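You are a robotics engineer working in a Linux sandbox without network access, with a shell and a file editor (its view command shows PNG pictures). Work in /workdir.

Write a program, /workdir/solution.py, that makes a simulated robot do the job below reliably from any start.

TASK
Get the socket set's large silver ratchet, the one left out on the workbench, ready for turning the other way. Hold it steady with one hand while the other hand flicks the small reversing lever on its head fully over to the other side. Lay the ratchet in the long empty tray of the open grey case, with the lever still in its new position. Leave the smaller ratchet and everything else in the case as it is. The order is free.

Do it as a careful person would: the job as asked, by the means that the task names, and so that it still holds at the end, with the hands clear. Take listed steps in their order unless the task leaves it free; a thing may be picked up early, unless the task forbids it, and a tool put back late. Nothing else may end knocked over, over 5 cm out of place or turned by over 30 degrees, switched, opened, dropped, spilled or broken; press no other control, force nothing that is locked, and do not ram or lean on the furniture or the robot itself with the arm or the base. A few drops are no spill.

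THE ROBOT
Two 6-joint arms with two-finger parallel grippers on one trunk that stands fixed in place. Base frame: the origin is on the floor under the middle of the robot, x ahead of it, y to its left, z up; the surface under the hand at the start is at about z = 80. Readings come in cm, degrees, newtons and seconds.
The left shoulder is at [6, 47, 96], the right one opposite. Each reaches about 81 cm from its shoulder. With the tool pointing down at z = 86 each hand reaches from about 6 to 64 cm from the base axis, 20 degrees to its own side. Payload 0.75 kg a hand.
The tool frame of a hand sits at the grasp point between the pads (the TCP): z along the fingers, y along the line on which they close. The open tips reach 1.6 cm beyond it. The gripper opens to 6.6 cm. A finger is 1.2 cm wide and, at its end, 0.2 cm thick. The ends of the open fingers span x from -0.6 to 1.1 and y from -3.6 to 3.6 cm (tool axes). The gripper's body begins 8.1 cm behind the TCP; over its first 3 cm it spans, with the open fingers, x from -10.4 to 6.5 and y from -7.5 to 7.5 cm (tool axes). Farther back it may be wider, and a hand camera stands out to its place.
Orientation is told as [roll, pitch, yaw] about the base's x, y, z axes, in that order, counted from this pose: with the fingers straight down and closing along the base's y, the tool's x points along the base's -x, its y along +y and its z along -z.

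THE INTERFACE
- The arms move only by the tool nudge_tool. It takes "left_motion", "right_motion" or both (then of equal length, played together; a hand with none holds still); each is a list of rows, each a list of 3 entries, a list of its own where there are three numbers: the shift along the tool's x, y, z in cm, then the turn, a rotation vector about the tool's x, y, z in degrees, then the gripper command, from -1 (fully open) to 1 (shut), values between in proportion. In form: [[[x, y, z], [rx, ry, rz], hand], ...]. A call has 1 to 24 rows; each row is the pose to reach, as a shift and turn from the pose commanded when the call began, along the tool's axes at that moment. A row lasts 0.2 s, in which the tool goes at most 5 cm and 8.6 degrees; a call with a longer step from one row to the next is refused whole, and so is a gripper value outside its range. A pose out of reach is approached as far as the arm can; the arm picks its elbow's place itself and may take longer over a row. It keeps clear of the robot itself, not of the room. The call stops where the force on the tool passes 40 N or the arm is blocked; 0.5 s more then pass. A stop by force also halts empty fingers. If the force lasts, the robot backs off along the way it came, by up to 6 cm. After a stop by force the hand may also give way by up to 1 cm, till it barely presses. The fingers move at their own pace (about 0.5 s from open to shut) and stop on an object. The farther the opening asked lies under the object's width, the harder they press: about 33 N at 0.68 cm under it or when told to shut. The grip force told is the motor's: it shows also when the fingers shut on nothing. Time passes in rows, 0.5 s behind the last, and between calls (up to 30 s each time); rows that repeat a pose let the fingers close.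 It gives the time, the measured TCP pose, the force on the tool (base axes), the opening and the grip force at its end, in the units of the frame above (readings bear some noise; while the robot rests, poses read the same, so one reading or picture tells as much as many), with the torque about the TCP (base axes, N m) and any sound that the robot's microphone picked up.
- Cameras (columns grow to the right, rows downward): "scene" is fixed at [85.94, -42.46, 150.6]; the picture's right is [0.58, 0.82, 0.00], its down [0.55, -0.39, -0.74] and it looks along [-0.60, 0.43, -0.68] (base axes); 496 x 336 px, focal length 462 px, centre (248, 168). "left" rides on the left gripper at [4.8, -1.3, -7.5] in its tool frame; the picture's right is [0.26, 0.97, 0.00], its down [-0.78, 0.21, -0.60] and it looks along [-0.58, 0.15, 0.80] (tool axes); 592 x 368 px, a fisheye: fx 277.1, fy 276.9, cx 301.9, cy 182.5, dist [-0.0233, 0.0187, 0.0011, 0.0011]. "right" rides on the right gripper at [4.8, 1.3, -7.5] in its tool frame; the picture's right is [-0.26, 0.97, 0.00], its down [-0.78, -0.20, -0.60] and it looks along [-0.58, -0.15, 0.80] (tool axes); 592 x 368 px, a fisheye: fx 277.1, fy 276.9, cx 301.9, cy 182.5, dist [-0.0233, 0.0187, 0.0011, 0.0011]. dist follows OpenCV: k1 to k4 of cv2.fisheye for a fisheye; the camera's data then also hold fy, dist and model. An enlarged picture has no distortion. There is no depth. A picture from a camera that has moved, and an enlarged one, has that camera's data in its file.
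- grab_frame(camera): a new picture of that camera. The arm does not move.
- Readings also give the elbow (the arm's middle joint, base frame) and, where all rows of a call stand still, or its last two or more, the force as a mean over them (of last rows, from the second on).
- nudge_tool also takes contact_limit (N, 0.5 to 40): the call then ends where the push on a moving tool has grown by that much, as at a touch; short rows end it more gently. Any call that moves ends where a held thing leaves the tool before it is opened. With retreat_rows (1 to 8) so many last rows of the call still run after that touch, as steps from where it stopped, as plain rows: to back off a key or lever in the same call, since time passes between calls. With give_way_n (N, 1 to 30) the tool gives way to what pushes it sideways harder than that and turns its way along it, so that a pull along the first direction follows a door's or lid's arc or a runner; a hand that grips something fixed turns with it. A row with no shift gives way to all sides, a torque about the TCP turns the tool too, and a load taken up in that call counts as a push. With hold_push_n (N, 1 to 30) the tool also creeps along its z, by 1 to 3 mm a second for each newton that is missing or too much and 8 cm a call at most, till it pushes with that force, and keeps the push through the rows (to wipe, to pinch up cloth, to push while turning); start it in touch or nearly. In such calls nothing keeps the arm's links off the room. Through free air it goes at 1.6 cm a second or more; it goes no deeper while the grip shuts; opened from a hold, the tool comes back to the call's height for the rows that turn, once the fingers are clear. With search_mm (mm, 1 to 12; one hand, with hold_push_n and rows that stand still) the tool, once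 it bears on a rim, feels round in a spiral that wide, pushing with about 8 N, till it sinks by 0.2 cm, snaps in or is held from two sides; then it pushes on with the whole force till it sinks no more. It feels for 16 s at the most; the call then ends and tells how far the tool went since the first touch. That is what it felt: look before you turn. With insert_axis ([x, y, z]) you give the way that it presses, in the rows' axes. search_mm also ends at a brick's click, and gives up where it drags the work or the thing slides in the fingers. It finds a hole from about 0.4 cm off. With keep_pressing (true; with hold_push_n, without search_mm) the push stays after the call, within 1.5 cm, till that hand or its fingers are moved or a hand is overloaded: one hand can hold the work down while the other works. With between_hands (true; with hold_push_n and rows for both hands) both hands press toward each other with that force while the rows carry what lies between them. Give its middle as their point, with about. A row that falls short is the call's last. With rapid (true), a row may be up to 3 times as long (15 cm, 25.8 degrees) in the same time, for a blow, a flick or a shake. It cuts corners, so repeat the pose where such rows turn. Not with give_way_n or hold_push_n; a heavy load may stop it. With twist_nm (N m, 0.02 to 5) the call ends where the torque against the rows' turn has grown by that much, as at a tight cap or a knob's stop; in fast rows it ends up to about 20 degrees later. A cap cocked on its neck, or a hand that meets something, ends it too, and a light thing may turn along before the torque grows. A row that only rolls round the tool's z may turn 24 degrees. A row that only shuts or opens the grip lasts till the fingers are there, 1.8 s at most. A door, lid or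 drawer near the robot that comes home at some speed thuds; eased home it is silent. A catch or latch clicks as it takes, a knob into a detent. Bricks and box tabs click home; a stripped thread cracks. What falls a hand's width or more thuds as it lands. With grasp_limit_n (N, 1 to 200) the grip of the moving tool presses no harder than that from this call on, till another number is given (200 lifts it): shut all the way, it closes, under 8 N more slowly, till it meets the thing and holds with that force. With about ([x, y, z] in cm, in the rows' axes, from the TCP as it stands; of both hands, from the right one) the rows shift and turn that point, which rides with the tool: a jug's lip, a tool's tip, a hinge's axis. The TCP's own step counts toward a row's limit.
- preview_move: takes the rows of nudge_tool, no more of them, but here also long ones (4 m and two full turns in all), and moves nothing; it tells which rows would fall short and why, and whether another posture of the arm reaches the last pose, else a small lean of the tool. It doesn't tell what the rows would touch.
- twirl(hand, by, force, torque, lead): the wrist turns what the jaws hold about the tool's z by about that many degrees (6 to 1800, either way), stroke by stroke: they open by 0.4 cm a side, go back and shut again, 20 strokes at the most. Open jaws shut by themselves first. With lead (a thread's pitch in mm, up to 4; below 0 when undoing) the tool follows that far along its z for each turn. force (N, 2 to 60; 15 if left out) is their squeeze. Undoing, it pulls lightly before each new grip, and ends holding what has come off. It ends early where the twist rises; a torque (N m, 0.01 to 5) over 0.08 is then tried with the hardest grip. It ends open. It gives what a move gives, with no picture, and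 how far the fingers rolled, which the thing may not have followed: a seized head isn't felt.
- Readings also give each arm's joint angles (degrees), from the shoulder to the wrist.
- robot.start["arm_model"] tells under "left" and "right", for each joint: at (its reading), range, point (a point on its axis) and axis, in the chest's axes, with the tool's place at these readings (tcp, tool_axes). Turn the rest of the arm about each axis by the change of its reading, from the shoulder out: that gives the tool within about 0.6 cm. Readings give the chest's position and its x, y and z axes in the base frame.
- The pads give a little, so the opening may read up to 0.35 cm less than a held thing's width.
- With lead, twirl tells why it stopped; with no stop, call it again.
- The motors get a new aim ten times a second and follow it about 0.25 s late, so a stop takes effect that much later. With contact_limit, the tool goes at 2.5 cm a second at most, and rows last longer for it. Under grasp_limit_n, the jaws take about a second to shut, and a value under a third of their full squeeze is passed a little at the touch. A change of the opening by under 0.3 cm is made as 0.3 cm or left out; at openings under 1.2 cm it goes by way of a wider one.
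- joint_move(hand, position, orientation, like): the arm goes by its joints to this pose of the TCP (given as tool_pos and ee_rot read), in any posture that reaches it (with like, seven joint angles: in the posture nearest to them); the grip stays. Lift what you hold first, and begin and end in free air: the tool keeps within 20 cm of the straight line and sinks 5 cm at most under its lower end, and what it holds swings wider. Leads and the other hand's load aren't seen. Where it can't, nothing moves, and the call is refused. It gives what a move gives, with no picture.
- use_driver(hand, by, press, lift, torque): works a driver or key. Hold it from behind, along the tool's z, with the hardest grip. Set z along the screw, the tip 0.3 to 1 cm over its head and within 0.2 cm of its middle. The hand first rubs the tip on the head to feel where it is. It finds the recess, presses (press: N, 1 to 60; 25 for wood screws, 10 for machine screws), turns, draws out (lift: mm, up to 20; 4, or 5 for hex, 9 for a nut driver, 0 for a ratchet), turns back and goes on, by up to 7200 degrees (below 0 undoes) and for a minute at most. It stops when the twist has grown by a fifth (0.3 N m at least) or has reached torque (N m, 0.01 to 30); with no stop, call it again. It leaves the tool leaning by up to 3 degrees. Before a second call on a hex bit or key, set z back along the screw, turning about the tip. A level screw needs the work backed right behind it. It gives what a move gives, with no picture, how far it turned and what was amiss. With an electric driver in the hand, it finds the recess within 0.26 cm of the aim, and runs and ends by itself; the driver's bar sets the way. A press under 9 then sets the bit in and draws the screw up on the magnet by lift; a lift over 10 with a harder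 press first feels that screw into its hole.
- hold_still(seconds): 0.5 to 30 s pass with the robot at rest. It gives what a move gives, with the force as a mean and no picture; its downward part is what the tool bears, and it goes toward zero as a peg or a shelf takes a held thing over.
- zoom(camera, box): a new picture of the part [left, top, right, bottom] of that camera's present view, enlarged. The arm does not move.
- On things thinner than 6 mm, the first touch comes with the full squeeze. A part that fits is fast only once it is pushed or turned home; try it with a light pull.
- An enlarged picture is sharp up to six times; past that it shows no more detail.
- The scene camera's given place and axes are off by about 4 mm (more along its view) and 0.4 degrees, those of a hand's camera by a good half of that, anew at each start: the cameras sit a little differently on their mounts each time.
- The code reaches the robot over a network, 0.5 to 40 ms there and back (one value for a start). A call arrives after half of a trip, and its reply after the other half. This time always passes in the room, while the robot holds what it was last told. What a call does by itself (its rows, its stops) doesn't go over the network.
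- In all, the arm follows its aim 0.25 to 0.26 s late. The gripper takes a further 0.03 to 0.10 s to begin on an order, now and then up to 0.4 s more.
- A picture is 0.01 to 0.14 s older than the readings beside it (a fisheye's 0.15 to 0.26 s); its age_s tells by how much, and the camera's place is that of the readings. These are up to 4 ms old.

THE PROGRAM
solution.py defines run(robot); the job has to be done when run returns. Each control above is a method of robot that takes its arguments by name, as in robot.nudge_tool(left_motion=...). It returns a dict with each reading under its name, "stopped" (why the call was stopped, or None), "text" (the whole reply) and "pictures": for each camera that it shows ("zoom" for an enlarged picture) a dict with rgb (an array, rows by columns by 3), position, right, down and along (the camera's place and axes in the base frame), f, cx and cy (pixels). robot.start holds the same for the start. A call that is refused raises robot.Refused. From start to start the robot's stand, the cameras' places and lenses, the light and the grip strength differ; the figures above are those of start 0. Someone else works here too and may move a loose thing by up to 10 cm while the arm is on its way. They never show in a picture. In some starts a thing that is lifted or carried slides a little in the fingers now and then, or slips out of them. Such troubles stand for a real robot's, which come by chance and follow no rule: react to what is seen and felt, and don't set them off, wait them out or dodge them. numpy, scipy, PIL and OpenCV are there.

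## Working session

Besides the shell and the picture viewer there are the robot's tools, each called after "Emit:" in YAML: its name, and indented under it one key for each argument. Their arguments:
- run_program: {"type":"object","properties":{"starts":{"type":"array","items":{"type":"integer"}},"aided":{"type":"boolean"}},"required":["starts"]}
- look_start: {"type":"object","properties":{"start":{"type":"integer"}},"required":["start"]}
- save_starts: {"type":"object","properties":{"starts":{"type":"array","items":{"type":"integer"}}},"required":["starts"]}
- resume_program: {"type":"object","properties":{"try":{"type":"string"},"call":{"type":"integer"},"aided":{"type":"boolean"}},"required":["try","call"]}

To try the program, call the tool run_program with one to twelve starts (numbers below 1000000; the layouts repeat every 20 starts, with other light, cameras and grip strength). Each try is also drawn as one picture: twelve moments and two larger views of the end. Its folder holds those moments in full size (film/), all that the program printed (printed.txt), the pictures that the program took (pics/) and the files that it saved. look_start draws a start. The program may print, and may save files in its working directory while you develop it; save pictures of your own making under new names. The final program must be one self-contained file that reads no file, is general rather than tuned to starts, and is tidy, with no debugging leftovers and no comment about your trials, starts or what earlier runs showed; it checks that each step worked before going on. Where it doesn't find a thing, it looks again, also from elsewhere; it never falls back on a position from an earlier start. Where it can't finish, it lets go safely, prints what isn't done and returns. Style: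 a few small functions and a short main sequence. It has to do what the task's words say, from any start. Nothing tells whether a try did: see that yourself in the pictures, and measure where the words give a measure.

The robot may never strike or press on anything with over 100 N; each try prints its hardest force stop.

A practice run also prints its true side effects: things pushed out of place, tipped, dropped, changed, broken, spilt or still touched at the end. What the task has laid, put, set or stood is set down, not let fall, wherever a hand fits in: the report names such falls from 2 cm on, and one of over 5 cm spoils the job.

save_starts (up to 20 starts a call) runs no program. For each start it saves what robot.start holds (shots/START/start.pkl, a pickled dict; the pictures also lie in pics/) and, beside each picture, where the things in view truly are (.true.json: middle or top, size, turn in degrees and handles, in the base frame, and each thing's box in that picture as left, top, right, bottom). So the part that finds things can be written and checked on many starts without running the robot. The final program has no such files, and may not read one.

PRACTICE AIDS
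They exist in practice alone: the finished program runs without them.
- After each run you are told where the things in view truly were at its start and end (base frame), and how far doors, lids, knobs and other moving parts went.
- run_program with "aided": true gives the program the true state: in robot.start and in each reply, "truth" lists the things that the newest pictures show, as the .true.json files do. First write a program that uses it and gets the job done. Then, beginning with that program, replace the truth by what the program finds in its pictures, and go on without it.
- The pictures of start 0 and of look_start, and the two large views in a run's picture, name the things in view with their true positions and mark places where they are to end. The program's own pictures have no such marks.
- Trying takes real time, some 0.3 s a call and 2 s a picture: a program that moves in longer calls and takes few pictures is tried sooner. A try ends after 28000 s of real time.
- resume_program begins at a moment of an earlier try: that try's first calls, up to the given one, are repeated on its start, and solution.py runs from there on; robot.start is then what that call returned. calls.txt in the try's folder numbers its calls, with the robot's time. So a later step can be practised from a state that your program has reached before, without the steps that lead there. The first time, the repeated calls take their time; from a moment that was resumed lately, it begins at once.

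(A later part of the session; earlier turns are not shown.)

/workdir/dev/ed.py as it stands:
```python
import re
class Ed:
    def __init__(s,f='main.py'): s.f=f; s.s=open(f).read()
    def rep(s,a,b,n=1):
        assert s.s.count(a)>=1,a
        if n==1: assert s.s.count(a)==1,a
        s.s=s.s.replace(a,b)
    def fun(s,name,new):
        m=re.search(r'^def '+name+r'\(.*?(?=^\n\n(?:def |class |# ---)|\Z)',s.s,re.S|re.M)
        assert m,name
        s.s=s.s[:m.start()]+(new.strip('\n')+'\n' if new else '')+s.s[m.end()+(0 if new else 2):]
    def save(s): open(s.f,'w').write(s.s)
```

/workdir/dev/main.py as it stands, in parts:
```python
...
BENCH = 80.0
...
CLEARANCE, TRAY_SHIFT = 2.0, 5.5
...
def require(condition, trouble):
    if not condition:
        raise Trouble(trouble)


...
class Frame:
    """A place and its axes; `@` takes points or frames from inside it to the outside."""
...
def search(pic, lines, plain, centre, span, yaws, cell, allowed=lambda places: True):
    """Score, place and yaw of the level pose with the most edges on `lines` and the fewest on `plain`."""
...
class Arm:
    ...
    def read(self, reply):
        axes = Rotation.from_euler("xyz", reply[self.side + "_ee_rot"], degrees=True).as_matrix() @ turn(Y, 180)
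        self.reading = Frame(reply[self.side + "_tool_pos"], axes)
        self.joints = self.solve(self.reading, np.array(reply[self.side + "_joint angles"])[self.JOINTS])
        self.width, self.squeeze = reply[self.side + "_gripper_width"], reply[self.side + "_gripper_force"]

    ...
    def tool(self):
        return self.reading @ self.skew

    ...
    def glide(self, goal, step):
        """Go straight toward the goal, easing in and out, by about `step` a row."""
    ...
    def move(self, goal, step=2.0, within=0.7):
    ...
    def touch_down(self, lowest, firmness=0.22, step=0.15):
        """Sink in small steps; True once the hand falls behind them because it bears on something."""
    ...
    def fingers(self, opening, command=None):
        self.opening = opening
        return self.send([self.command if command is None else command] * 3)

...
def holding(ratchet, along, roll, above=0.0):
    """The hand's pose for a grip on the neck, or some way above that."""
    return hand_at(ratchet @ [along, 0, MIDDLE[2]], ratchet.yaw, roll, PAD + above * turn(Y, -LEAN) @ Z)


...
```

Emit:
run_program:
  starts: [10,12,13,14,22,26,15,16,17,18]
  aided: true

```text
start 10: the program ran to its end; ended at 147 s after 111 calls; force stops 0; side effects: none; picture: runs/017_start10/film.png
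truly, at the start (base frame, cm): large ratchet middle [39.5, -4.4, 81.3], turned -80.0 degrees; large ratchet reversing lever middle [38.3, 1.5, 82.5], turned to -24.0 degrees (shut -24.0, open 24.0); case parts tray top [61.9, 0.0, 80.8], turned -90.0 degrees; large ratchet release button middle [38.0, 3.9, 82.6], slid to -0.0 (shut 0.0, open 0.2); quarter drive socket middle [56.4, -21.8, 82.6], turned -21.0 degrees; quarter drive socket middle [57.9, -21.8, 82.6], turned -173.0 degrees; quarter drive socket middle [59.4, -21.8, 82.6], turned 159.0 degrees; quarter drive socket middle [60.9, -21.8, 82.6], turned -12.0 degrees; quarter drive socket middle [62.5, -21.8, 82.6], turned 81.0 degrees; quarter drive socket middle [64.2, -21.8, 82.6], turned 153.0 degrees; quarter drive socket middle [56.4, 22.0, 82.6], turned 98.0 degrees; quarter drive socket middle [66.0, -21.8, 82.6], turned 87.0 degrees; quarter drive socket middle [57.8, 22.0, 82.6], turned -9.0 degrees; quarter drive socket middle [67.9, -21.8, 82.6], turned -115.0 degrees; quarter drive socket middle [59.2, 22.0, 82.6], turned 36.0 degrees; quarter drive socket middle [60.7, 22.0, 82.6], turned -105.0 degrees
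truly, at the end (base frame, cm): large ratchet middle [61.7, -5.8, 82.1], turned -88.0 degrees; large ratchet reversing lever middle [61.6, 0.2, 83.3], turned to 24.0 degrees (shut -24.0, open 24.0); case parts tray top [61.9, 0.0, 80.8], turned -90.0 degrees; quarter drive socket middle [56.4, 22.0, 82.6], turned 98.0 degrees; quarter drive socket middle [56.4, -21.8, 82.6], turned -21.0 degrees; bench parts drawer middle [41.7, 22.2, 67.6], slid to 0.0 (shut 0.0, open 33.0); quarter drive socket middle [57.8, 22.0, 82.6], turned -9.0 degrees; quarter drive socket middle [57.9, -21.8, 82.6], turned -173.0 degrees; quarter drive socket middle [59.2, 22.0, 82.6], turned 36.0 degrees; quarter drive socket middle [59.4, -21.8, 82.6], turned 159.0 degrees; quarter drive socket middle [60.7, 22.0, 82.6], turned -105.0 degrees; quarter drive socket middle [60.9, -21.8, 82.6], turned -12.0 degrees; bench tool drawer middle [41.7, -42.3, 67.6], slid to 0.0 (shut 0.0, open 33.0); quarter drive socket middle [62.3, 22.0, 82.6], turned 90.0 degrees; quarter drive socket middle [62.5, -21.8, 82.6], turned 81.0 degrees; quarter drive socket middle [64.1, 22.0, 82.6], turned 88.0 degrees
truly, parts that move: large ratchet reversing lever turns from -24 (shut) to 24 (open) degrees: -24 at the start, -24 to 24 on the way, 24 at the end; large ratchet release button slides from 0 (shut) to 2 (open) mm: -0 at the start, -0 to -0 on the way, -0 at the end; bench parts drawer slides from 0 (shut) to 330 (open) mm: 0 at the start, 0 to 0 on the way, 0 at the end; bench tool drawer slides from 0 (shut) to 330 (open) mm: 0 at the start, 0 to 0 on the way, 0 at the end; small ratchet reversing lever turns from -24 (shut) to 24 (open) degrees: -24 at the start, -24 to -24 on the way, -24 at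 the end
Done: the lever is reversed and the ratchet lies in the tray.

start 12: the program ran to its end; ended at 145 s after 111 calls; force stops 0; side effects: none; picture: runs/017_start12/film.png
truly, at the start (base frame, cm): large ratchet middle [39.5, -9.4, 81.3], turned -80.0 degrees; large ratchet reversing lever middle [38.3, -3.5, 82.5], turned to -24.0 degrees (shut -24.0, open 24.0); case parts tray top [61.9, -5.0, 80.8], turned -90.0 degrees; large ratchet release button middle [38.0, -1.2, 82.6], slid to -0.0 (shut 0.0, open 0.2); quarter drive socket middle [56.4, -26.8, 82.6], turned -21.0 degrees; quarter drive socket middle [56.4, 17.0, 82.6], turned 98.0 degrees; quarter drive socket middle [57.9, -26.8, 82.6], turned -173.0 degrees; quarter drive socket middle [57.8, 17.0, 82.6], turned -9.0 degrees; quarter drive socket middle [59.4, -26.8, 82.6], turned 159.0 degrees; quarter drive socket middle [59.2, 17.0, 82.6], turned 36.0 degrees; quarter drive socket middle [60.9, -26.8, 82.6], turned -12.0 degrees; quarter drive socket middle [60.7, 17.0, 82.6], turned -105.0 degrees; quarter drive socket middle [62.5, -26.8, 82.6], turned 81.0 degrees; quarter drive socket middle [62.4, 17.0, 82.6], turned 90.0 degrees; quarter drive socket middle [64.2, -26.8, 82.6], turned 153.0 degrees; quarter drive socket middle [64.1, 17.0, 82.6], turned 88.0 degrees
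truly, at the end (base frame, cm): large ratchet middle [62.0, -10.8, 82.1], turned -89.0 degrees; large ratchet reversing lever middle [62.1, -4.7, 83.3], turned to 24.0 degrees (shut -24.0, open 24.0); case parts tray top [61.9, -5.0, 80.8], turned -90.0 degrees; quarter drive socket middle [56.4, -26.8, 82.6], turned -21.0 degrees; quarter drive socket middle [56.4, 17.0, 82.6], turned 98.0 degrees; quarter drive socket middle [57.9, -26.8, 82.6], turned -173.0 degrees; quarter drive socket middle [57.8, 17.0, 82.6], turned -9.0 degrees; quarter drive socket middle [59.4, -26.8, 82.6], turned 159.0 degrees; quarter drive socket middle [59.2, 17.0, 82.6], turned 36.0 degrees; quarter drive socket middle [60.9, -26.8, 82.6], turned -12.0 degrees; flange nut middle [61.0, 23.2, 82.3], turned -90.0 degrees; quarter drive socket middle [60.7, 17.0, 82.6], turned -105.0 degrees; quarter drive socket middle [62.5, -26.8, 82.6], turned 81.0 degrees; quarter drive socket middle [62.4, 17.0, 82.6], turned 90.0 degrees; quarter drive socket middle [64.2, -26.8, 82.6], turned 153.0 degrees; quarter drive socket middle [64.1, 17.0, 82.6], turned 88.0 degrees
truly, parts that move: large ratchet reversing lever turns from -24 (shut) to 24 (open) degrees: -24 at the start, -24 to 24 on the way, 24 at the end; large ratchet release button slides from 0 (shut) to 2 (open) mm: -0 at the start, -0 to -0 on the way, -0 at the end; small ratchet reversing lever turns from -24 (shut) to 24 (open) degrees: -24 at the start, -24 to -24 on the way, -24 at the end
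Done: the lever is reversed and the ratchet lies in the tray.

start 13: the program ran to its end; ended at 153 s after 122 calls; force stops 0; side effects: none; picture: runs/017_start13/film.png
truly, at the start (base frame, cm): large ratchet middle [34.5, -9.4, 81.3], turned -80.0 degrees; large ratchet reversing lever middle [33.3, -3.5, 82.5], turned to -24.0 degrees (shut -24.0, open 24.0); case parts tray top [56.9, -5.0, 80.8], turned -90.0 degrees; large ratchet release button middle [33.0, -1.1, 82.6], slid to -0.0 (shut 0.0, open 0.2); quarter drive socket middle [51.4, 17.0, 82.6], turned 98.0 degrees; quarter drive socket middle [52.8, 17.0, 82.6], turned -9.0 degrees; quarter drive socket middle [54.2, 17.0, 82.6], turned 36.0 degrees; quarter drive socket middle [51.4, -26.8, 82.6], turned -21.0 degrees; quarter drive socket middle [55.7, 17.0, 82.6], turned -105.0 degrees; quarter drive socket middle [52.9, -26.8, 82.6], turned -173.0 degrees; quarter drive socket middle [57.3, 17.0, 82.6], turned 90.0 degrees; quarter drive socket middle [54.4, -26.8, 82.6], turned 159.0 degrees; flange nut middle [56.0, 23.2, 82.3], turned -90.0 degrees; wide stud washer middle [56.0, 23.2, 81.9], turned -90.0 degrees; quarter drive socket middle [55.9, -26.8, 82.6], turned -12.0 degrees; quarter drive socket middle [59.1, 17.0, 82.6], turned 88.0 degrees
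truly, at the end (base frame, cm): large ratchet middle [56.6, -10.6, 82.1], turned -89.0 degrees; large ratchet reversing lever middle [56.6, -4.6, 83.3], turned to 24.0 degrees (shut -24.0, open 24.0); case parts tray top [56.9, -5.0, 80.8], turned -90.0 degrees; quarter drive socket middle [51.4, -26.8, 82.6], turned -21.0 degrees; quarter drive socket middle [52.9, -26.8, 82.6], turned -173.0 degrees; quarter drive socket middle [51.4, 17.0, 82.6], turned 98.0 degrees; quarter drive socket middle [54.4, -26.8, 82.6], turned 159.0 degrees; quarter drive socket middle [52.8, 17.0, 82.6], turned -9.0 degrees; quarter drive socket middle [54.2, 17.0, 82.6], turned 36.0 degrees; quarter drive socket middle [55.9, -26.8, 82.6], turned -12.0 degrees; flange nut middle [56.0, 23.2, 82.3], turned -90.0 degrees; wide stud washer middle [56.0, 23.2, 81.9], turned -90.0 degrees; quarter drive socket middle [55.7, 17.0, 82.6], turned -105.0 degrees; quarter drive socket middle [57.5, -26.8, 82.6], turned 81.0 degrees; quarter drive socket middle [57.3, 17.0, 82.6], turned 90.0 degrees; quarter drive socket middle [59.2, -26.8, 82.6], turned 153.0 degrees
truly, parts that move: large ratchet reversing lever turns from -24 (shut) to 24 (open) degrees: -24 at the start, -24 to 24 on the way, 24 at the end; large ratchet release button slides from 0 (shut) to 2 (open) mm: -0 at the start, -0 to -0 on the way, -0 at the end; small ratchet reversing lever turns from -24 (shut) to 24 (open) degrees: -24 at the start, -24 to -24 on the way, -24 at the end
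Done: the lever is reversed and the ratchet lies in the tray.

start 14: the program ran to its end; ended at 153 s after 121 calls; force stops 0; side effects: none; picture: runs/017_start14/film.png
truly, at the start (base frame, cm): large ratchet middle [39.5, -9.4, 81.3], turned -80.0 degrees; large ratchet reversing lever middle [38.3, -3.5, 82.5], turned to -24.0 degrees (shut -24.0, open 24.0); case parts tray top [61.9, -5.0, 80.8], turned -90.0 degrees; large ratchet release button middle [38.0, -1.2, 82.6], slid to -0.0 (shut 0.0, open 0.2); quarter drive socket middle [56.4, 17.0, 82.6], turned 98.0 degrees; quarter drive socket middle [57.8, 17.0, 82.6], turned -9.0 degrees; quarter drive socket middle [59.2, 17.0, 82.6], turned 36.0 degrees; quarter drive socket middle [56.4, -26.8, 82.6], turned -21.0 degrees; quarter drive socket middle [60.7, 17.0, 82.6], turned -105.0 degrees; quarter drive socket middle [57.9, -26.8, 82.6], turned -173.0 degrees; quarter drive socket middle [62.4, 17.0, 82.6], turned 90.0 degrees; quarter drive socket middle [59.4, -26.8, 82.6], turned 159.0 degrees; flange nut middle [61.0, 23.2, 82.3], turned -90.0 degrees; quarter drive socket middle [60.9, -26.8, 82.6], turned -12.0 degrees; quarter drive socket middle [64.1, 17.0, 82.6], turned 88.0 degrees; quarter drive socket middle [62.5, -26.8, 82.6], turned 81.0 degrees
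truly, at the end (base frame, cm): large ratchet middle [62.1, -10.7, 82.1], turned -90.0 degrees; large ratchet reversing lever middle [62.1, -4.7, 83.3], turned to 24.0 degrees (shut -24.0, open 24.0); case parts tray top [61.9, -5.0, 80.8], turned -90.0 degrees; quarter drive socket middle [56.4, -26.8, 82.6], turned -21.0 degrees; quarter drive socket middle [56.4, 17.0, 82.6], turned 98.0 degrees; quarter drive socket middle [57.9, -26.8, 82.6], turned -173.0 degrees; quarter drive socket middle [57.8, 17.0, 82.6], turned -9.0 degrees; quarter drive socket middle [59.4, -26.8, 82.6], turned 159.0 degrees; quarter drive socket middle [59.2, 17.0, 82.6], turned 36.0 degrees; quarter drive socket middle [60.9, -26.8, 82.6], turned -12.0 degrees; flange nut middle [61.0, 23.2, 82.3], turned -90.0 degrees; quarter drive socket middle [60.7, 17.0, 82.6], turned -105.0 degrees; quarter drive socket middle [62.5, -26.8, 82.6], turned 81.0 degrees; quarter drive socket middle [62.4, 17.0, 82.6], turned 90.0 degrees; quarter drive socket middle [64.2, -26.8, 82.6], turned 153.0 degrees; quarter drive socket middle [64.1, 17.0, 82.6], turned 88.0 degrees
truly, parts that move: large ratchet reversing lever turns from -24 (shut) to 24 (open) degrees: -24 at the start, -24 to 24 on the way, 24 at the end; large ratchet release button slides from 0 (shut) to 2 (open) mm: -0 at the start, -0 to -0 on the way, -0 at the end
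Done: the lever is reversed and the ratchet lies in the tray.

start 22: the program ran to its end; ended at 146 s after 110 calls; force stops 0; side effects: none; picture: runs/017_start22/film.png
truly, at the start (base frame, cm): large ratchet middle [39.5, -4.4, 81.3], turned -80.0 degrees; large ratchet reversing lever middle [38.3, 1.5, 82.5], turned to -24.0 degrees (shut -24.0, open 24.0); case parts tray top [61.9, 0.0, 80.8], turned -90.0 degrees; large ratchet release button middle [38.0, 3.8, 82.6], slid to -0.0 (shut 0.0, open 0.2); quarter drive socket middle [56.4, -21.8, 82.6], turned -21.0 degrees; quarter drive socket middle [57.9, -21.8, 82.6], turned -173.0 degrees; quarter drive socket middle [59.4, -21.8, 82.6], turned 159.0 degrees; quarter drive socket middle [60.9, -21.8, 82.6], turned -12.0 degrees; quarter drive socket middle [62.5, -21.8, 82.6], turned 81.0 degrees; quarter drive socket middle [56.4, 22.0, 82.6], turned 98.0 degrees; quarter drive socket middle [64.2, -21.8, 82.6], turned 153.0 degrees; quarter drive socket middle [57.8, 22.0, 82.6], turned -9.0 degrees; quarter drive socket middle [59.2, 22.0, 82.6], turned 36.0 degrees; quarter drive socket middle [66.0, -21.8, 82.6], turned 87.0 degrees; quarter drive socket middle [60.7, 22.0, 82.6], turned -105.0 degrees; quarter drive socket middle [67.9, -21.8, 82.6], turned -115.0 degrees
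truly, at the end (base frame, cm): large ratchet middle [62.4, -5.7, 82.0], turned -90.0 degrees; large ratchet reversing lever middle [63.0, 0.3, 82.7], turned to 24.0 degrees (shut -24.0, open 24.0); case parts tray top [61.9, 0.0, 80.8], turned -90.0 degrees; quarter drive socket middle [56.4, 22.0, 82.6], turned 98.0 degrees; quarter drive socket middle [56.4, -21.8, 82.6], turned -21.0 degrees; quarter drive socket middle [57.8, 22.0, 82.6], turned -9.0 degrees; quarter drive socket middle [57.9, -21.8, 82.6], turned -173.0 degrees; quarter drive socket middle [59.2, 22.0, 82.6], turned 36.0 degrees; quarter drive socket middle [59.4, -21.8, 82.6], turned 159.0 degrees; quarter drive socket middle [60.7, 22.0, 82.6], turned -105.0 degrees; quarter drive socket middle [60.9, -21.8, 82.6], turned -12.0 degrees; flange nut middle [61.0, 28.2, 82.3], turned -90.0 degrees; quarter drive socket middle [62.4, 22.0, 82.6], turned 90.0 degrees; quarter drive socket middle [62.5, -21.8, 82.6], turned 81.0 degrees; quarter drive socket middle [64.1, 22.0, 82.6], turned 88.0 degrees; quarter drive socket middle [64.2, -21.8, 82.6], turned 153.0 degrees
truly, parts that move: large ratchet reversing lever turns from -24 (shut) to 24 (open) degrees: -24 at the start, -24 to 24 on the way, 24 at the end; large ratchet release button slides from 0 (shut) to 2 (open) mm: -0 at the start, -0 to -0 on the way, -0 at the end; large ratchet square drive turns from 0 (shut) to 360 (open) degrees: -0.8 at the start, -0.8 to -0.8 on the way, -0.8 at the end
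The lever was seen to be over before the carry, but is out of sight as the ratchet lies now.
Done: the lever is reversed and the ratchet lies in the tray.

start 26: the program ran to its end; ended at 199 s after 167 calls; force stops 0; side effects: none; picture: runs/017_start26/film.png
truly, at the start (base frame, cm): large ratchet middle [44.5, -19.4, 81.3], turned -80.0 degrees; large ratchet reversing lever middle [43.3, -13.5, 82.5], turned to -24.0 degrees (shut -24.0, open 24.0); case parts tray top [66.9, -15.0, 80.8], turned -90.0 degrees; large ratchet release button middle [43.0, -11.1, 82.6], slid to -0.0 (shut 0.0, open 0.2); quarter drive socket middle [61.4, -36.8, 82.6], turned -21.0 degrees; quarter drive socket middle [62.9, -36.8, 82.6], turned -173.0 degrees; quarter drive socket middle [64.4, -36.8, 82.6], turned 159.0 degrees; quarter drive socket middle [61.4, 7.0, 82.6], turned 98.0 degrees; quarter drive socket middle [65.9, -36.8, 82.6], turned -12.0 degrees; quarter drive socket middle [62.8, 7.0, 82.6], turned -9.0 degrees; bench parts drawer middle [46.7, 7.2, 67.6], slid to 0.0 (shut 0.0, open 33.0); quarter drive socket middle [67.5, -36.8, 82.6], turned 81.0 degrees; quarter drive socket middle [64.2, 7.0, 82.6], turned 36.0 degrees; quarter drive socket middle [69.2, -36.8, 82.6], turned 153.0 degrees; quarter drive socket middle [65.7, 7.0, 82.6], turned -105.0 degrees; quarter drive socket middle [71.0, -36.8, 82.6], turned 87.0 degrees
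truly, at the end (base frame, cm): large ratchet middle [66.8, -20.8, 82.1], turned -88.0 degrees; large ratchet reversing lever middle [66.7, -14.8, 83.3], turned to 24.0 degrees (shut -24.0, open 24.0); case parts tray top [66.9, -15.0, 80.8], turned -90.0 degrees; bench parts drawer middle [46.7, 7.2, 67.6], slid to 0.0 (shut 0.0, open 33.0); quarter drive socket middle [61.4, 7.0, 82.6], turned 98.0 degrees
truly, parts that move: large ratchet reversing lever turns from -24 (shut) to 24 (open) degrees: -24 at the start, -24 to 24 on the way, 24 at the end; large ratchet release button slides from 0 (shut) to 2 (open) mm: -0 at the start, -0 to -0 on the way, -0 at the end; bench parts drawer slides from 0 (shut) to 330 (open) mm: 0 at the start, 0 to 0 on the way, 0 at the end; small ratchet reversing lever turns from -24 (shut) to 24 (open) degrees: -24 at the start, -24 to -24 on the way, -24 at the end; small ratchet release button slides from 0 (shut) to 2 (open) mm: -0 at the start, -0 to -0 on the way, -0 at the end
Done: the lever is reversed and the ratchet lies in the tray.

start 15: the program ran to its end; ended at 149 s after 114 calls; force stops 0; side effects: none; picture: runs/017_start15/film.png
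truly, at the start (base frame, cm): large ratchet middle [39.5, -9.4, 81.3], turned -80.0 degrees; large ratchet reversing lever middle [38.3, -3.5, 82.5], turned to -24.0 degrees (shut -24.0, open 24.0); case parts tray top [61.9, -5.0, 80.8], turned -90.0 degrees; large ratchet release button middle [38.0, -1.2, 82.6], slid to -0.0 (shut 0.0, open 0.2); quarter drive socket middle [56.4, -26.8, 82.6], turned -21.0 degrees; quarter drive socket middle [57.9, -26.8, 82.6], turned -173.0 degrees; quarter drive socket middle [59.4, -26.8, 82.6], turned 159.0 degrees; quarter drive socket middle [60.9, -26.8, 82.6], turned -12.0 degrees; quarter drive socket middle [56.4, 17.0, 82.6], turned 98.0 degrees; quarter drive socket middle [62.5, -26.8, 82.6], turned 81.0 degrees; quarter drive socket middle [57.8, 17.0, 82.6], turned -9.0 degrees; quarter drive socket middle [64.2, -26.8, 82.6], turned 153.0 degrees; quarter drive socket middle [59.2, 17.0, 82.6], turned 36.0 degrees; quarter drive socket middle [60.7, 17.0, 82.6], turned -105.0 degrees; quarter drive socket middle [66.0, -26.8, 82.6], turned 87.0 degrees; quarter drive socket middle [62.4, 17.0, 82.6], turned 90.0 degrees
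truly, at the end (base frame, cm): large ratchet middle [61.9, -10.7, 82.1], turned -90.0 degrees; large ratchet reversing lever middle [62.0, -4.6, 83.3], turned to 24.0 degrees (shut -24.0, open 24.0); case parts tray top [61.9, -5.0, 80.8], turned -90.0 degrees; quarter drive socket middle [56.4, -26.8, 82.6], turned -21.0 degrees; quarter drive socket middle [56.4, 17.0, 82.6], turned 98.0 degrees; quarter drive socket middle [57.9, -26.8, 82.6], turned -173.0 degrees; quarter drive socket middle [57.8, 17.0, 82.6], turned -9.0 degrees; quarter drive socket middle [59.4, -26.8, 82.6], turned 159.0 degrees; quarter drive socket middle [59.2, 17.0, 82.6], turned 36.0 degrees; quarter drive socket middle [60.9, -26.8, 82.6], turned -12.0 degrees; flange nut middle [61.0, 23.2, 82.3], turned -90.0 degrees; quarter drive socket middle [60.7, 17.0, 82.6], turned -105.0 degrees; quarter drive socket middle [62.5, -26.8, 82.6], turned 81.0 degrees; quarter drive socket middle [62.4, 17.0, 82.6], turned 90.0 degrees; quarter drive socket middle [64.2, -26.8, 82.6], turned 153.0 degrees; quarter drive socket middle [64.1, 17.0, 82.6], turned 88.0 degrees
truly, parts that move: large ratchet reversing lever turns from -24 (shut) to 24 (open) degrees: -24 at the start, -24 to 24 on the way, 24 at the end; large ratchet release button slides from 0 (shut) to 2 (open) mm: -0 at the start, -0 to -0 on the way, -0 at the end; small ratchet reversing lever turns from -24 (shut) to 24 (open) degrees: -24 at the start, -24 to -24 on the way, -24 at the end
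Done: the lever is reversed and the ratchet lies in the tray.

start 16: the program ran to its end; ended at 151 s after 122 calls; force stops 0; side effects: none; picture: runs/017_start16/film.png
truly, at the start (base frame, cm): large ratchet middle [39.5, -9.4, 81.3], turned -80.0 degrees; large ratchet reversing lever middle [38.3, -3.5, 82.5], turned to -24.0 degrees (shut -24.0, open 24.0); case parts tray top [61.9, -5.0, 80.8], turned -90.0 degrees; large ratchet release button middle [38.0, -1.1, 82.6], slid to -0.0 (shut 0.0, open 0.2); quarter drive socket middle [56.4, 17.0, 82.6], turned 98.0 degrees; quarter drive socket middle [57.8, 17.0, 82.6], turned -9.0 degrees; quarter drive socket middle [59.2, 17.0, 82.6], turned 36.0 degrees; quarter drive socket middle [60.7, 17.0, 82.6], turned -105.0 degrees; quarter drive socket middle [62.3, 17.0, 82.6], turned 90.0 degrees; flange nut middle [61.0, 23.2, 82.3], turned -90.0 degrees; quarter drive socket middle [64.1, 17.0, 82.6], turned 88.0 degrees; quarter drive socket middle [66.0, 17.0, 82.6], turned 89.0 degrees; quarter drive socket middle [67.9, 17.0, 82.6], turned -42.0 degrees; small ratchet middle [70.2, 5.2, 83.0], turned -90.0 degrees; quarter drive socket middle [56.4, -26.8, 82.6], turned -21.0 degrees; quarter drive socket middle [70.1, 16.8, 82.6], turned 150.0 degrees
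truly, at the end (base frame, cm): large ratchet middle [62.0, -10.4, 82.1], turned -89.0 degrees; large ratchet reversing lever middle [62.1, -4.4, 83.3], turned to 24.0 degrees (shut -24.0, open 24.0); case parts tray top [61.9, -5.0, 80.8], turned -90.0 degrees; quarter drive socket middle [56.4, -26.8, 82.6], turned -21.0 degrees; quarter drive socket middle [56.4, 17.0, 82.6], turned 98.0 degrees; quarter drive socket middle [57.9, -26.8, 82.6], turned -173.0 degrees; quarter drive socket middle [57.8, 17.0, 82.6], turned -9.0 degrees; quarter drive socket middle [59.4, -26.8, 82.6], turned 159.0 degrees; quarter drive socket middle [59.2, 17.0, 82.6], turned 36.0 degrees; quarter drive socket middle [60.9, -26.8, 82.6], turned -12.0 degrees; flange nut middle [61.0, 23.2, 82.3], turned -90.0 degrees; quarter drive socket middle [60.7, 17.0, 82.6], turned -105.0 degrees; quarter drive socket middle [62.5, -26.8, 82.6], turned 81.0 degrees; quarter drive socket middle [62.3, 17.0, 82.6], turned 90.0 degrees; quarter drive socket middle [64.2, -26.8, 82.6], turned 153.0 degrees; quarter drive socket middle [64.1, 17.0, 82.6], turned 88.0 degrees
truly, parts that move: large ratchet reversing lever turns from -24 (shut) to 24 (open) degrees: -24 at the start, -24 to 24 on the way, 24 at the end; large ratchet release button slides from 0 (shut) to 2 (open) mm: -0 at the start, -0 to -0 on the way, -0 at the end; small ratchet reversing lever turns from -24 (shut) to 24 (open) degrees: -24 at the start, -24 to -24 on the way, -24 at the end
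Done: the lever is reversed and the ratchet lies in the tray.

start 17: the program ran to its end; ended at 145 s after 112 calls; force stops 0; side effects: none; picture: runs/017_start17/film.png
truly, at the start (base frame, cm): large ratchet middle [39.5, -9.4, 81.3], turned -80.0 degrees; large ratchet reversing lever middle [38.3, -3.5, 82.5], turned to -24.0 degrees (shut -24.0, open 24.0); case parts tray top [61.9, -5.0, 80.8], turned -90.0 degrees; large ratchet release button middle [38.0, -1.2, 82.6], slid to -0.0 (shut 0.0, open 0.2); quarter drive socket middle [56.4, -26.8, 82.6], turned -21.0 degrees; quarter drive socket middle [57.9, -26.8, 82.6], turned -173.0 degrees; quarter drive socket middle [56.4, 17.0, 82.6], turned 98.0 degrees; quarter drive socket middle [59.4, -26.8, 82.6], turned 159.0 degrees; quarter drive socket middle [57.8, 17.0, 82.6], turned -9.0 degrees; quarter drive socket middle [60.9, -26.8, 82.6], turned -12.0 degrees; quarter drive socket middle [59.2, 17.0, 82.6], turned 36.0 degrees; quarter drive socket middle [62.5, -26.8, 82.6], turned 81.0 degrees; quarter drive socket middle [60.7, 17.0, 82.6], turned -105.0 degrees; bench parts drawer middle [41.7, 17.2, 67.6], slid to 0.0 (shut 0.0, open 33.0); quarter drive socket middle [64.2, -26.8, 82.6], turned 153.0 degrees; quarter drive socket middle [62.4, 17.0, 82.6], turned 90.0 degrees
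truly, at the end (base frame, cm): large ratchet middle [62.0, -10.5, 82.1], turned -90.0 degrees; large ratchet reversing lever middle [62.1, -4.5, 83.3], turned to 24.0 degrees (shut -24.0, open 24.0); case parts tray top [61.9, -5.0, 80.8], turned -90.0 degrees; quarter drive socket middle [56.4, -26.8, 82.6], turned -21.0 degrees; quarter drive socket middle [56.4, 17.0, 82.6], turned 98.0 degrees; quarter drive socket middle [57.9, -26.8, 82.6], turned -173.0 degrees; bench parts drawer middle [41.7, 17.2, 67.6], slid to 0.0 (shut 0.0, open 33.0); quarter drive socket middle [57.8, 17.0, 82.6], turned -9.0 degrees; quarter drive socket middle [59.4, -26.8, 82.6], turned 159.0 degrees; quarter drive socket middle [59.2, 17.0, 82.6], turned 36.0 degrees; quarter drive socket middle [60.9, -26.8, 82.6], turned -12.0 degrees; flange nut middle [61.0, 23.2, 82.3], turned -90.0 degrees; wide stud washer middle [61.0, 23.2, 81.9], turned -90.0 degrees; quarter drive socket middle [60.7, 17.0, 82.6], turned -105.0 degrees; quarter drive socket middle [62.5, -26.8, 82.6], turned 81.0 degrees; quarter drive socket middle [62.4, 17.0, 82.6], turned 90.0 degrees
truly, parts that move: large ratchet reversing lever turns from -24 (shut) to 24 (open) degrees: -24 at the start, -24 to 24 on the way, 24 at the end; large ratchet release button slides from 0 (shut) to 2 (open) mm: -0 at the start, -0 to -0 on the way, -0 at the end; bench parts drawer slides from 0 (shut) to 330 (open) mm: 0 at the start, 0 to 0 on the way, 0 at the end; small ratchet reversing lever turns from -24 (shut) to 24 (open) degrees: -24 at the start, -24 to -24 on the way, -24 at the end
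Done: the lever is reversed and the ratchet lies in the tray.

start 18: the program ran to its end; ended at 145 s after 111 calls; force stops 0; side effects: none; picture: runs/017_start18/film.png
truly, at the start (base frame, cm): large ratchet middle [39.5, -9.4, 81.3], turned -80.0 degrees; large ratchet reversing lever middle [38.3, -3.5, 82.5], turned to -24.0 degrees (shut -24.0, open 24.0); case parts tray top [61.9, -5.0, 80.8], turned -90.0 degrees; large ratchet release button middle [38.0, -1.2, 82.6], slid to -0.0 (shut 0.0, open 0.2); quarter drive socket middle [56.4, 17.0, 82.6], turned 98.0 degrees; quarter drive socket middle [57.8, 17.0, 82.6], turned -9.0 degrees; quarter drive socket middle [59.2, 17.0, 82.6], turned 36.0 degrees; quarter drive socket middle [60.7, 17.0, 82.6], turned -105.0 degrees; quarter drive socket middle [62.4, 17.0, 82.6], turned 90.0 degrees; flange nut middle [61.0, 23.2, 82.3], turned -90.0 degrees; quarter drive socket middle [64.1, 17.0, 82.6], turned 88.0 degrees; quarter drive socket middle [56.4, -26.8, 82.6], turned -21.0 degrees; quarter drive socket middle [66.0, 17.0, 82.6], turned 89.0 degrees; quarter drive socket middle [57.9, -26.8, 82.6], turned -173.0 degrees; quarter drive socket middle [59.4, -26.8, 82.6], turned 159.0 degrees; quarter drive socket middle [67.9, 17.0, 82.6], turned -42.0 degrees
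truly, at the end (base frame, cm): large ratchet middle [61.7, -10.6, 82.1], turned -89.0 degrees; large ratchet reversing lever middle [61.7, -4.6, 83.3], turned to 24.0 degrees (shut -24.0, open 24.0); case parts tray top [61.9, -5.0, 80.8], turned -90.0 degrees; quarter drive socket middle [56.4, -26.8, 82.6], turned -21.0 degrees; quarter drive socket middle [56.4, 17.0, 82.6], turned 98.0 degrees; quarter drive socket middle [57.9, -26.8, 82.6], turned -173.0 degrees; quarter drive socket middle [57.8, 17.0, 82.6], turned -9.0 degrees; quarter drive socket middle [59.4, -26.8, 82.6], turned 159.0 degrees; quarter drive socket middle [59.2, 17.0, 82.6], turned 36.0 degrees; flange nut middle [61.0, 23.2, 82.3], turned -90.0 degrees; quarter drive socket middle [60.9, -26.8, 82.6], turned -12.0 degrees; quarter drive socket middle [60.7, 17.0, 82.6], turned -105.0 degrees; quarter drive socket middle [62.5, -26.8, 82.6], turned 81.0 degrees; quarter drive socket middle [62.4, 17.0, 82.6], turned 90.0 degrees; quarter drive socket middle [64.2, -26.8, 82.6], turned 153.0 degrees; quarter drive socket middle [64.1, 17.0, 82.6], turned 88.0 degrees
truly, parts that move: large ratchet reversing lever turns from -24 (shut) to 24 (open) degrees: -24 at the start, -24 to 24 on the way, 24 at the end; large ratchet release button slides from 0 (shut) to 2 (open) mm: -0 at the start, -0 to -0 on the way, -0 at the end
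Done: the lever is reversed and the ratchet lies in the tray.
```

```bash
cd /workdir; for r in runs/017_start*; do echo "$r lands $(grep -c "land_fingertip" $r/notes.txt) $(grep -B1 "land_fingertip" $r/notes.txt | grep "tip at" | sed 's/.*tip at//' | tr '\n' ' ') | $(awk '/land_fingertip/{f=1;next} f&&/left fingers/{printf "%s ", $6} f&&/click/{printf "C "} f&&/left at/{f=0}' $r/notes.txt)"; done; grep -nE "TRUE (lever|ratchet)|release|grasp|touch|transfer" runs/017_start22/notes.txt | cut -c1-140 | tail -22; tail -75 runs/017_start22/notes.txt | grep right | cut -c1-170
```

```text
runs/017_start10 lands 1  [0.02 0.07 0.09]  | 1.7 1.4 2.1 2.3 2.5 2.5 C 2.7 0.1 
runs/017_start12 lands 1  [0.11 0.17 0.21]  | 0.9 1.2 1.9 2.1 2.6 C 2.5 0.4 
runs/017_start13 lands 1  [0.04 0.2  0.02]  | 0.7 1.5 2.4 3.0 2.9 3.1 C 2.9 0.1 
runs/017_start14 lands 1  [0.06 0.04 0.  ]  | 0.7 1.3 1.6 1.7 2.8 3.3 C 2.2 0.0 
runs/017_start15 lands 1  [0.1  0.29 0.1 ]  | 0.9 0.9 1.8 2.2 C 1.2 0.1 
runs/017_start16 lands 1  [0.21 0.09 0.12]  | 1.1 1.5 2.6 2.4 3.1 2.3 C 1.9 0.0 
runs/017_start17 lands 1  [0.09 0.13 0.13]  | 1.3 0.8 1.4 3.2 C 1.4 0.0 
runs/017_start18 lands 1  [ 0.27 -0.03  0.07]  | 0.9 1.7 1.7 2.4 C 1.5 0.0 
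runs/017_start22 lands 1  [-0.02 -0.05  0.1 ]  | 1.6 1.9 2.1 1.5 2.4 2.3 3.6 4.0 C 4.6 0.1 
runs/017_start26 lands 1  [-0.25  0.21  0.14]  | 0.5 1.1 2.1 1.8 2.4 3.1 2.9 C 3.5 0.0 
70: 35 TRUE lever [38.3, 1.8, 82.5] [-0.07, -0.07, 1.0] -24.0
80: 41 touch left True [39.53  1.56 83.39] lowest 82.71
81: 42 TRUE ratchet [39.4, -4.4, 81.4] -80.0 5 [80.0, 82.8]
82: 42 TRUE lever [38.3, 1.7, 82.4] [-0.07, -0.06, 1.0] -24.0
102: 58 TRUE ratchet [39.6, -4.4, 81.4] -81.0 5 [80.0, 82.8]
103: 58 TRUE lever [38.5, 1.7, 82.4] [-0.06, -0.06, 1.0] 24.0
117: 65 release None 
120: 67 TRUE ratchet [39.6, -4.4, 81.3] -81.0 3 [80.0, 82.7]
121: 67 TRUE lever [38.6, 1.8, 82.4] [0.01, -0.06, 1.0] 24.0
143: 80 touch right True [39.32 -3.41 81.81] lowest 80.18
145: 84 TRUE ratchet [40.2, -4.3, 81.5] -81.0 14 [79.7, 83.2]
146: 84 TRUE lever [39.4, 1.9, 82.5] [0.24, -0.02, 0.97] 24.0
149: 84 grasp <[39.18  1.91 81.52] yaw -77.7 n [ 0.01 -0.06]> 
152: 87 TRUE ratchet [38.2, -5.1, 86.2] -76.0 16 [84.4, 88.0]
153: 87 TRUE lever [36.9, 1.0, 87.2] [0.28, 0.01, 0.96] 24.0
160: 92 TRUE ratchet [59.7, -5.9, 86.3] -89.0 16 [84.5, 88.2]
161: 92 TRUE lever [59.7, 0.3, 87.4] [0.27, -0.06, 0.96] 24.0
170: 98 touch right True [61.28 -4.69 82.61] lowest 80.71
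176:104 release None 
178:106 TRUE ratchet [62.4, -5.7, 82.0] -90.0 46 [79.8, 84.2]
179:106 TRUE lever [62.8, 0.6, 82.7] [0.72, -0.03, 0.69] 24.0
182:106 transfer <[62.37  0.55 82.34] yaw -90.4 n [ 0.   -0.06]> 
 65     right fingers 6.6 6.6 0.1 [40.09 -8.91 87.43] [2.6, 3.2, -7.6]
 66     right at [58.18 -6.09 93.56] miss [ 0.27 -0.    0.4 ] lag [ 0.09  0.07  0.69 -0.32 -0.85  0.23] F [-13.6, -8.5, 0.3] w 6.6
 68     right at [32.88 -3.03 93.96] miss [0.06 0.08 0.03] lag [-0.03 -1.58  0.68  0.62 -0.42 -0.51] F [10.0, 13.7, -1.2] w 6.6
 70     right at [35.69 -4.35 89.47] miss [-0.12 -0.1   0.28] lag [-0.09  0.66  0.14  0.41 -0.08 -0.21] F [-3.1, -4.4, 2.4] w 6.6
 72     right at [37.37 -4.06 84.39] miss [-0.37 -0.21 -0.21] lag [-0.29  0.89 -0.57  0.81 -0.03 -0.93] F [-9.3, -8.8, 4.8] w 6.6
 74     right fingers 3.0 3.0 0.1 [37.49 -3.98 84.47] [-9.4, -9.6, 2.2]
 75     right at [39.05 -3.61 81.99] miss [ 0.09 -0.03  0.09] lag [-0.12  0.85 -0.22  1.47 -0.55 -1.71] F [-10.3, -9.5, 8.5] w 3.01
 76     right fingers 2.0 2.01 0.0 [39.18 -3.57 81.9 ] [-7.1, -6.5, 5.9]
 77     right at [39.19 -3.54 81.79] miss [0.01 0.03 0.04] lag [ 0.03  0.69 -0.08  0.65 -0.5  -0.79] F [-8.1, -7.2, 7.2] w 2.01
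 78     right at [39.23 -3.51 81.79] miss [0.04 0.03 0.15] lag [ 0.02  0.84 -0.05  0.92 -0.5  -1.2 ] F [-7.8, -10.1, 7.8] w 2.01
 79     right at [39.27 -3.46 81.8 ] miss [0.04 0.05 0.16] lag [ 0.03  0.98 -0.01  0.76 -0.48 -1.04] F [-5.9, -7.5, 7.9] w 2.01
 80     right at [39.32 -3.41 81.81] miss [0.05 0.05 0.16] lag [ 0.04  1.11  0.04  0.61 -0.48 -0.88] F [-5.5, -6.5, 9.7] w 2.01
 80 touch right True [39.32 -3.41 81.81] lowest 80.18
 82     right fingers 0 1.13 33.1 [39.49 -3.25 81.97] [2.7, 2.7, -0.6]
 85     right at [37.78 -4.29 86.35] miss [ 0.23 -0.15 -0.66] lag [ 0.05 -2.06  0.11  0.81  0.19 -0.53] F [11.0, 12.3, -11.1] w 1.13
 86     right at [37.53 -4.15 86.81] miss [-0.02 -0.01 -0.2 ] lag [ 0.13 -2.31  0.1  -0.02  0.16  0.45] F [8.4, 9.9, -11.3] w 1.13
 88     right at [59.21 -4.88 86.01] miss [-0.13 -0.03 -1.  ] lag [-0.05 -0.68  1.02 -0.02 -1.17  0.13] F [-25.2, -17.3, -1.5] w 1.13
 89     right at [59.46 -4.92 85.96] miss [ 0.12 -0.07 -1.05] lag [-0.01 -3.23  1.96  0.44 -1.46 -0.52] F [24.3, 16.4, -4.6] w 1.12
 90     right at [59.22 -4.88 86.41] miss [-0.12 -0.03 -0.6 ] lag [ 0.05 -3.71  1.89 -0.02 -1.52 -0.15] F [30.4, 19.9, -7.7] w 1.12
 91     right at [59.33 -4.94 86.83] miss [-0.01 -0.09 -0.18] lag [ 0.06 -3.71  1.58  0.14 -1.29  0.01] F [23.3, 14.1, -7.3] w 1.12
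 93     right at [61.12 -4.79 82.71] miss [-0.08  0.06 -0.12] lag [-0.11 -0.74  1.07  0.2  -1.13 -0.45] F [-27.6, -16.8, -0.4] w 1.12
 94     right at [61.12 -4.8  82.65] miss [ 0.   -0.01  0.09] lag [-0.08 -0.52  1.11  0.14 -1.28 -0.32] F [-10.4, -6.4, 2.9] w 1.13
 95     right at [61.14 -4.79 82.64] miss [0.02 0.01 0.14] lag [-0.07 -0.38  1.05  0.07 -1.24 -0.33] F [-16.1, -11.2, 3.3] w 1.12
 96     right at [61.21 -4.73 82.62] miss [0.07 0.06 0.13] lag [-0.09 -0.41  1.27  0.11 -1.2  -0.45] F [-11.1, -7.4, 4.0] w 1.12
 97     right at [61.24 -4.72 82.61] miss [0.03 0.01 0.14] lag [-0.08 -0.34  1.38  0.12 -1.31 -0.42] F [-17.5, -11.1, 4.7] w 1.12
 98     right at [61.28 -4.69 82.61] miss [0.04 0.03 0.15] lag [-0.07 -0.28  1.49  0.11 -1.34 -0.28] F [-1.1, 1.0, 4.4] w 1.12
 98 touch right True [61.28 -4.69 82.61] lowest 80.71
100     right fingers 2.2 2.2 0.1 [61.37 -4.73 82.66] [13.4, 9.4, 1.0]
101     right at [59.79 -6.62 84.93] miss [-0.15  0.12 -0.87] lag [-0.25 -2.7   1.14  0.13 -0.38 -0.6 ] F [26.3, 17.5, -4.4] w 2.22
102     right fingers 3.5 3.52 0.2 [59.75 -6.74 84.94] [17.0, 11.0, -5.9]
103     right at [58.66 -8.21 87.39] miss [-0.04  0.03  0.07] lag [-0.24 -2.46  0.89  0.01 -0.59 -0.27] F [24.0, 15.9, -3.6] w 3.52
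104     right fingers 6.6 6.6 0.1 [58.68 -8.25 87.43] [21.3, 14.1, -3.5]
105     right at [56.01 -3.15 94.37] miss [ 0.09 -0.3  -0.45] lag [ 0.09 -0.7   0.26 -0.01 -0.34 -0.09] F [-12.1, -10.0, -5.3] w 6.6
110     right at [ 25.96 -26.14 100.47] miss [-0.04 -0.14  0.47] lag [ 0.11 -0.43  0.16 -0.33  0.31  0.47] F [10.7, 7.1, 1.4] w 6.6
111     right fingers 6.6 6.6 0.1 [ 25.94 -26.15 100.45] [8.9, 6.9, 0.5]
```

```bash
cd /workdir; python3 - <<'E'
import glob,re
for r in sorted(glob.glob('runs/017_*')+glob.glob('runs/014_*')):
    L=open(r+'/notes.txt').read().splitlines()
    last=prev=None; roll=None; out=[]; touch=None
    for l in L:
        m=re.search(r'TRUE lever \[(.*?)\] \[(.*?)\]',l)
        if m: last=([float(x) for x in m[1].split(',')],[float(x) for x in m[2].split(',')])
        if 'touch right' in l:
            prev=last; m=re.search(r'\[(.*?)\] lowest (\S+)',l); touch=float(m[1].split()[2])-float(m[2])-0.9
        if 'least_roll' in l: roll=l.split()[2]
        if re.match(r'\s*\d+ grasp <',l):
            out.append(f"roll {roll} dz {touch:+.2f} dx {last[0][0]-prev[0][0]:+.1f} tilt {last[1][0]:+.2f}")
    print(r[5:], ' | '.join(out))
E
```

```text
014_start10 roll 0 dz +0.31 dx -0.2 tilt -0.02 | roll 24 dz +0.84 dx +0.5 tilt +0.06
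014_start11 roll 0 dz +0.44 dx +0.0 tilt +0.00 | roll 6 dz +0.49 dx -0.2 tilt +0.00 | roll 6 dz +0.56 dx -0.2 tilt -0.74
014_start12 roll 0 dz +0.59 dx -0.1 tilt -0.01 | roll 18 dz +0.82 dx +0.2 tilt +0.04
014_start13 roll 0 dz +0.03 dx -0.2 tilt -0.02 | roll 0 dz -0.07 dx -0.3 tilt -0.04
014_start14 roll 0 dz -0.21 dx -0.1 tilt +0.00 | roll 18 dz +0.47 dx +0.3 tilt +0.04
014_start21 roll 0 dz -0.37 dx +0.1 tilt +0.01 | roll 0 dz -0.19 dx +0.0 tilt +0.01 | roll 21 dz +0.11 dx +0.5 tilt +0.12
014_start22 roll 0 dz +0.59 dx +0.0 tilt -0.01 | roll 24 dz +0.74 dx +0.3 tilt +0.07
014_start26 roll 0 dz -0.35 dx +0.0 tilt +0.01 | roll 0 dz -0.24 dx +0.1 tilt +0.01 | roll 18 dz +0.79 dx +0.3 tilt +0.31
014_start3 roll 0 dz +0.40 dx +0.3 tilt +0.05 | roll 3 dz +0.41 dx -0.3 tilt +0.00
014_start7 roll 0 dz -0.02 dx -0.2 tilt -0.03 | roll 21 dz +0.09 dx -0.4 tilt +0.00 | roll 24 dz -0.39 dx -0.3 tilt -0.70 | roll 24 dz -0.38 dx -0.2 tilt +0.00
017_start10 roll 0 dz +0.34 dx -0.1 tilt -0.01 | roll 24 dz +0.74 dx +0.3 tilt +0.09
017_start12 roll 0 dz +0.59 dx +0.0 tilt +0.00 | roll 18 dz +0.82 dx +0.3 tilt +0.09
017_start13 roll 0 dz +0.02 dx -0.1 tilt +0.01 | roll 0 dz +0.06 dx -0.3 tilt -0.02
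017_start14 roll 0 dz -0.22 dx -0.1 tilt -0.01 | roll 18 dz +0.57 dx +0.2 tilt +0.04
017_start15 roll 0 dz +0.34 dx -0.1 tilt +0.00 | roll 15 dz +0.49 dx -0.1 tilt +0.00
017_start16 roll 0 dz +0.20 dx -0.1 tilt +0.00 | roll 15 dz +0.33 dx +0.2 tilt +0.02
017_start17 roll 0 dz +0.31 dx -0.3 tilt -0.05 | roll 15 dz +0.49 dx +0.0 tilt +0.00
017_start18 roll 0 dz +0.42 dx -0.2 tilt -0.01 | roll 18 dz +0.87 dx +0.2 tilt +0.07
017_start22 roll 0 dz +0.54 dx -0.2 tilt -0.06 | roll 24 dz +0.73 dx +0.8 tilt +0.24
017_start26 roll 0 dz -0.34 dx -0.1 tilt +0.00 | roll 0 dz -0.28 dx +0.0 tilt +0.01 | roll 18 dz +0.49 dx +0.5 tilt +0.16
```

```bash
cd /workdir/dev; cp main.py main_v5.py; python3 - <<'E'
from ed import Ed
e=Ed()
e.rep('''    def touch_down(self, lowest, firmness=0.22, step=0.15):
        """Sink in small steps; True once the hand falls behind them because it bears on something."""
        behind = 0.0
        while behind < firmness and self.tool.pos[2] > lowest:
            height = self.tool.pos[2]
            self.glide(self.tool + -step * Z, step=1.0)
            behind = max(0.0, behind + 0.7 * step - (height - self.tool.pos[2]))
''','''    def touch_down(self, lowest, firmness=0.22, step=-0.15 * Z):
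        """Sink in small steps; True once the hand falls behind them because it bears on something."""
        behind = 0.0
        while behind < firmness and self.tool.pos[2] > lowest:
            height = self.tool.pos[2]
            self.glide(self.tool + step, step=1.0)
            behind = max(0.0, behind - 0.7 * step[2] - (height - self.tool.pos[2]))
''')
e.rep("arm.touch_down(BENCH, 0.6, 0.3)","arm.touch_down(BENCH, 0.6, -0.3 * Z)")
e.rep('''    arm.fingers(3.0)
    arm.move(holding(ratchet, along, roll, 0.9), 0.6, within=0.35)
    arm.fingers(2.0)
    require(arm.touch_down(holding(ratchet, along, roll).pos[2] - 0.9), "the fingers did not reach the bench")
''','''    aim = ratchet @ Frame(-SKID * roll * Y)
    low, high = holding(aim, along, roll, -0.9), holding(aim, along, roll, 0.9 + roll / 50)
    arm.fingers(3.0)
    arm.move(high, 0.6, within=0.35)
    arm.fingers(2.0)
    require(arm.touch_down(low.pos[2], step=(low.pos - high.pos) / 12), "the fingers did not reach the bench")
''')
e.rep('''CLEARANCE, TRAY_SHIFT''','''SKID = 0.015  # of a rolled hand's fingertip as it meets the bench, for each degree of roll
CLEARANCE, TRAY_SHIFT''')
e.save()
E
cat main.py dbg.py > ../solution.py
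cat > grasps.py <<'E'
import glob,re,sys
for r in sorted(sum((glob.glob(f'/workdir/runs/{a}_*') for a in sys.argv[1:]),[])):
    L=open(r+'/notes.txt').read().splitlines()
    last=prev=None; roll=None; out=[]; touch=None
    for l in L:
        m=re.search(r'TRUE lever \[(.*?)\] \[(.*?)\]',l)
        if m: last=([float(x) for x in m[1].split(',')],[float(x) for x in m[2].split(',')])
        if 'touch right' in l:
            prev=last; m=re.search(r'\[(.*?)\] lowest (\S+)',l); touch=float(m[1].split()[2])-float(m[2])-0.9
        if 'least_roll' in l: roll=l.split()[2]
        if re.match(r'\s*\d+ grasp <',l):
            out.append(f"roll {roll} dz {touch:+.2f} dx {last[0][0]-prev[0][0]:+.1f} tilt {last[1][0]:+.2f}")
    print(r[14:], 'lands', sum('land_fingertip' in l for l in L), ' | '.join(out), 'END', last[1])
E
```

```text
(no output)
```

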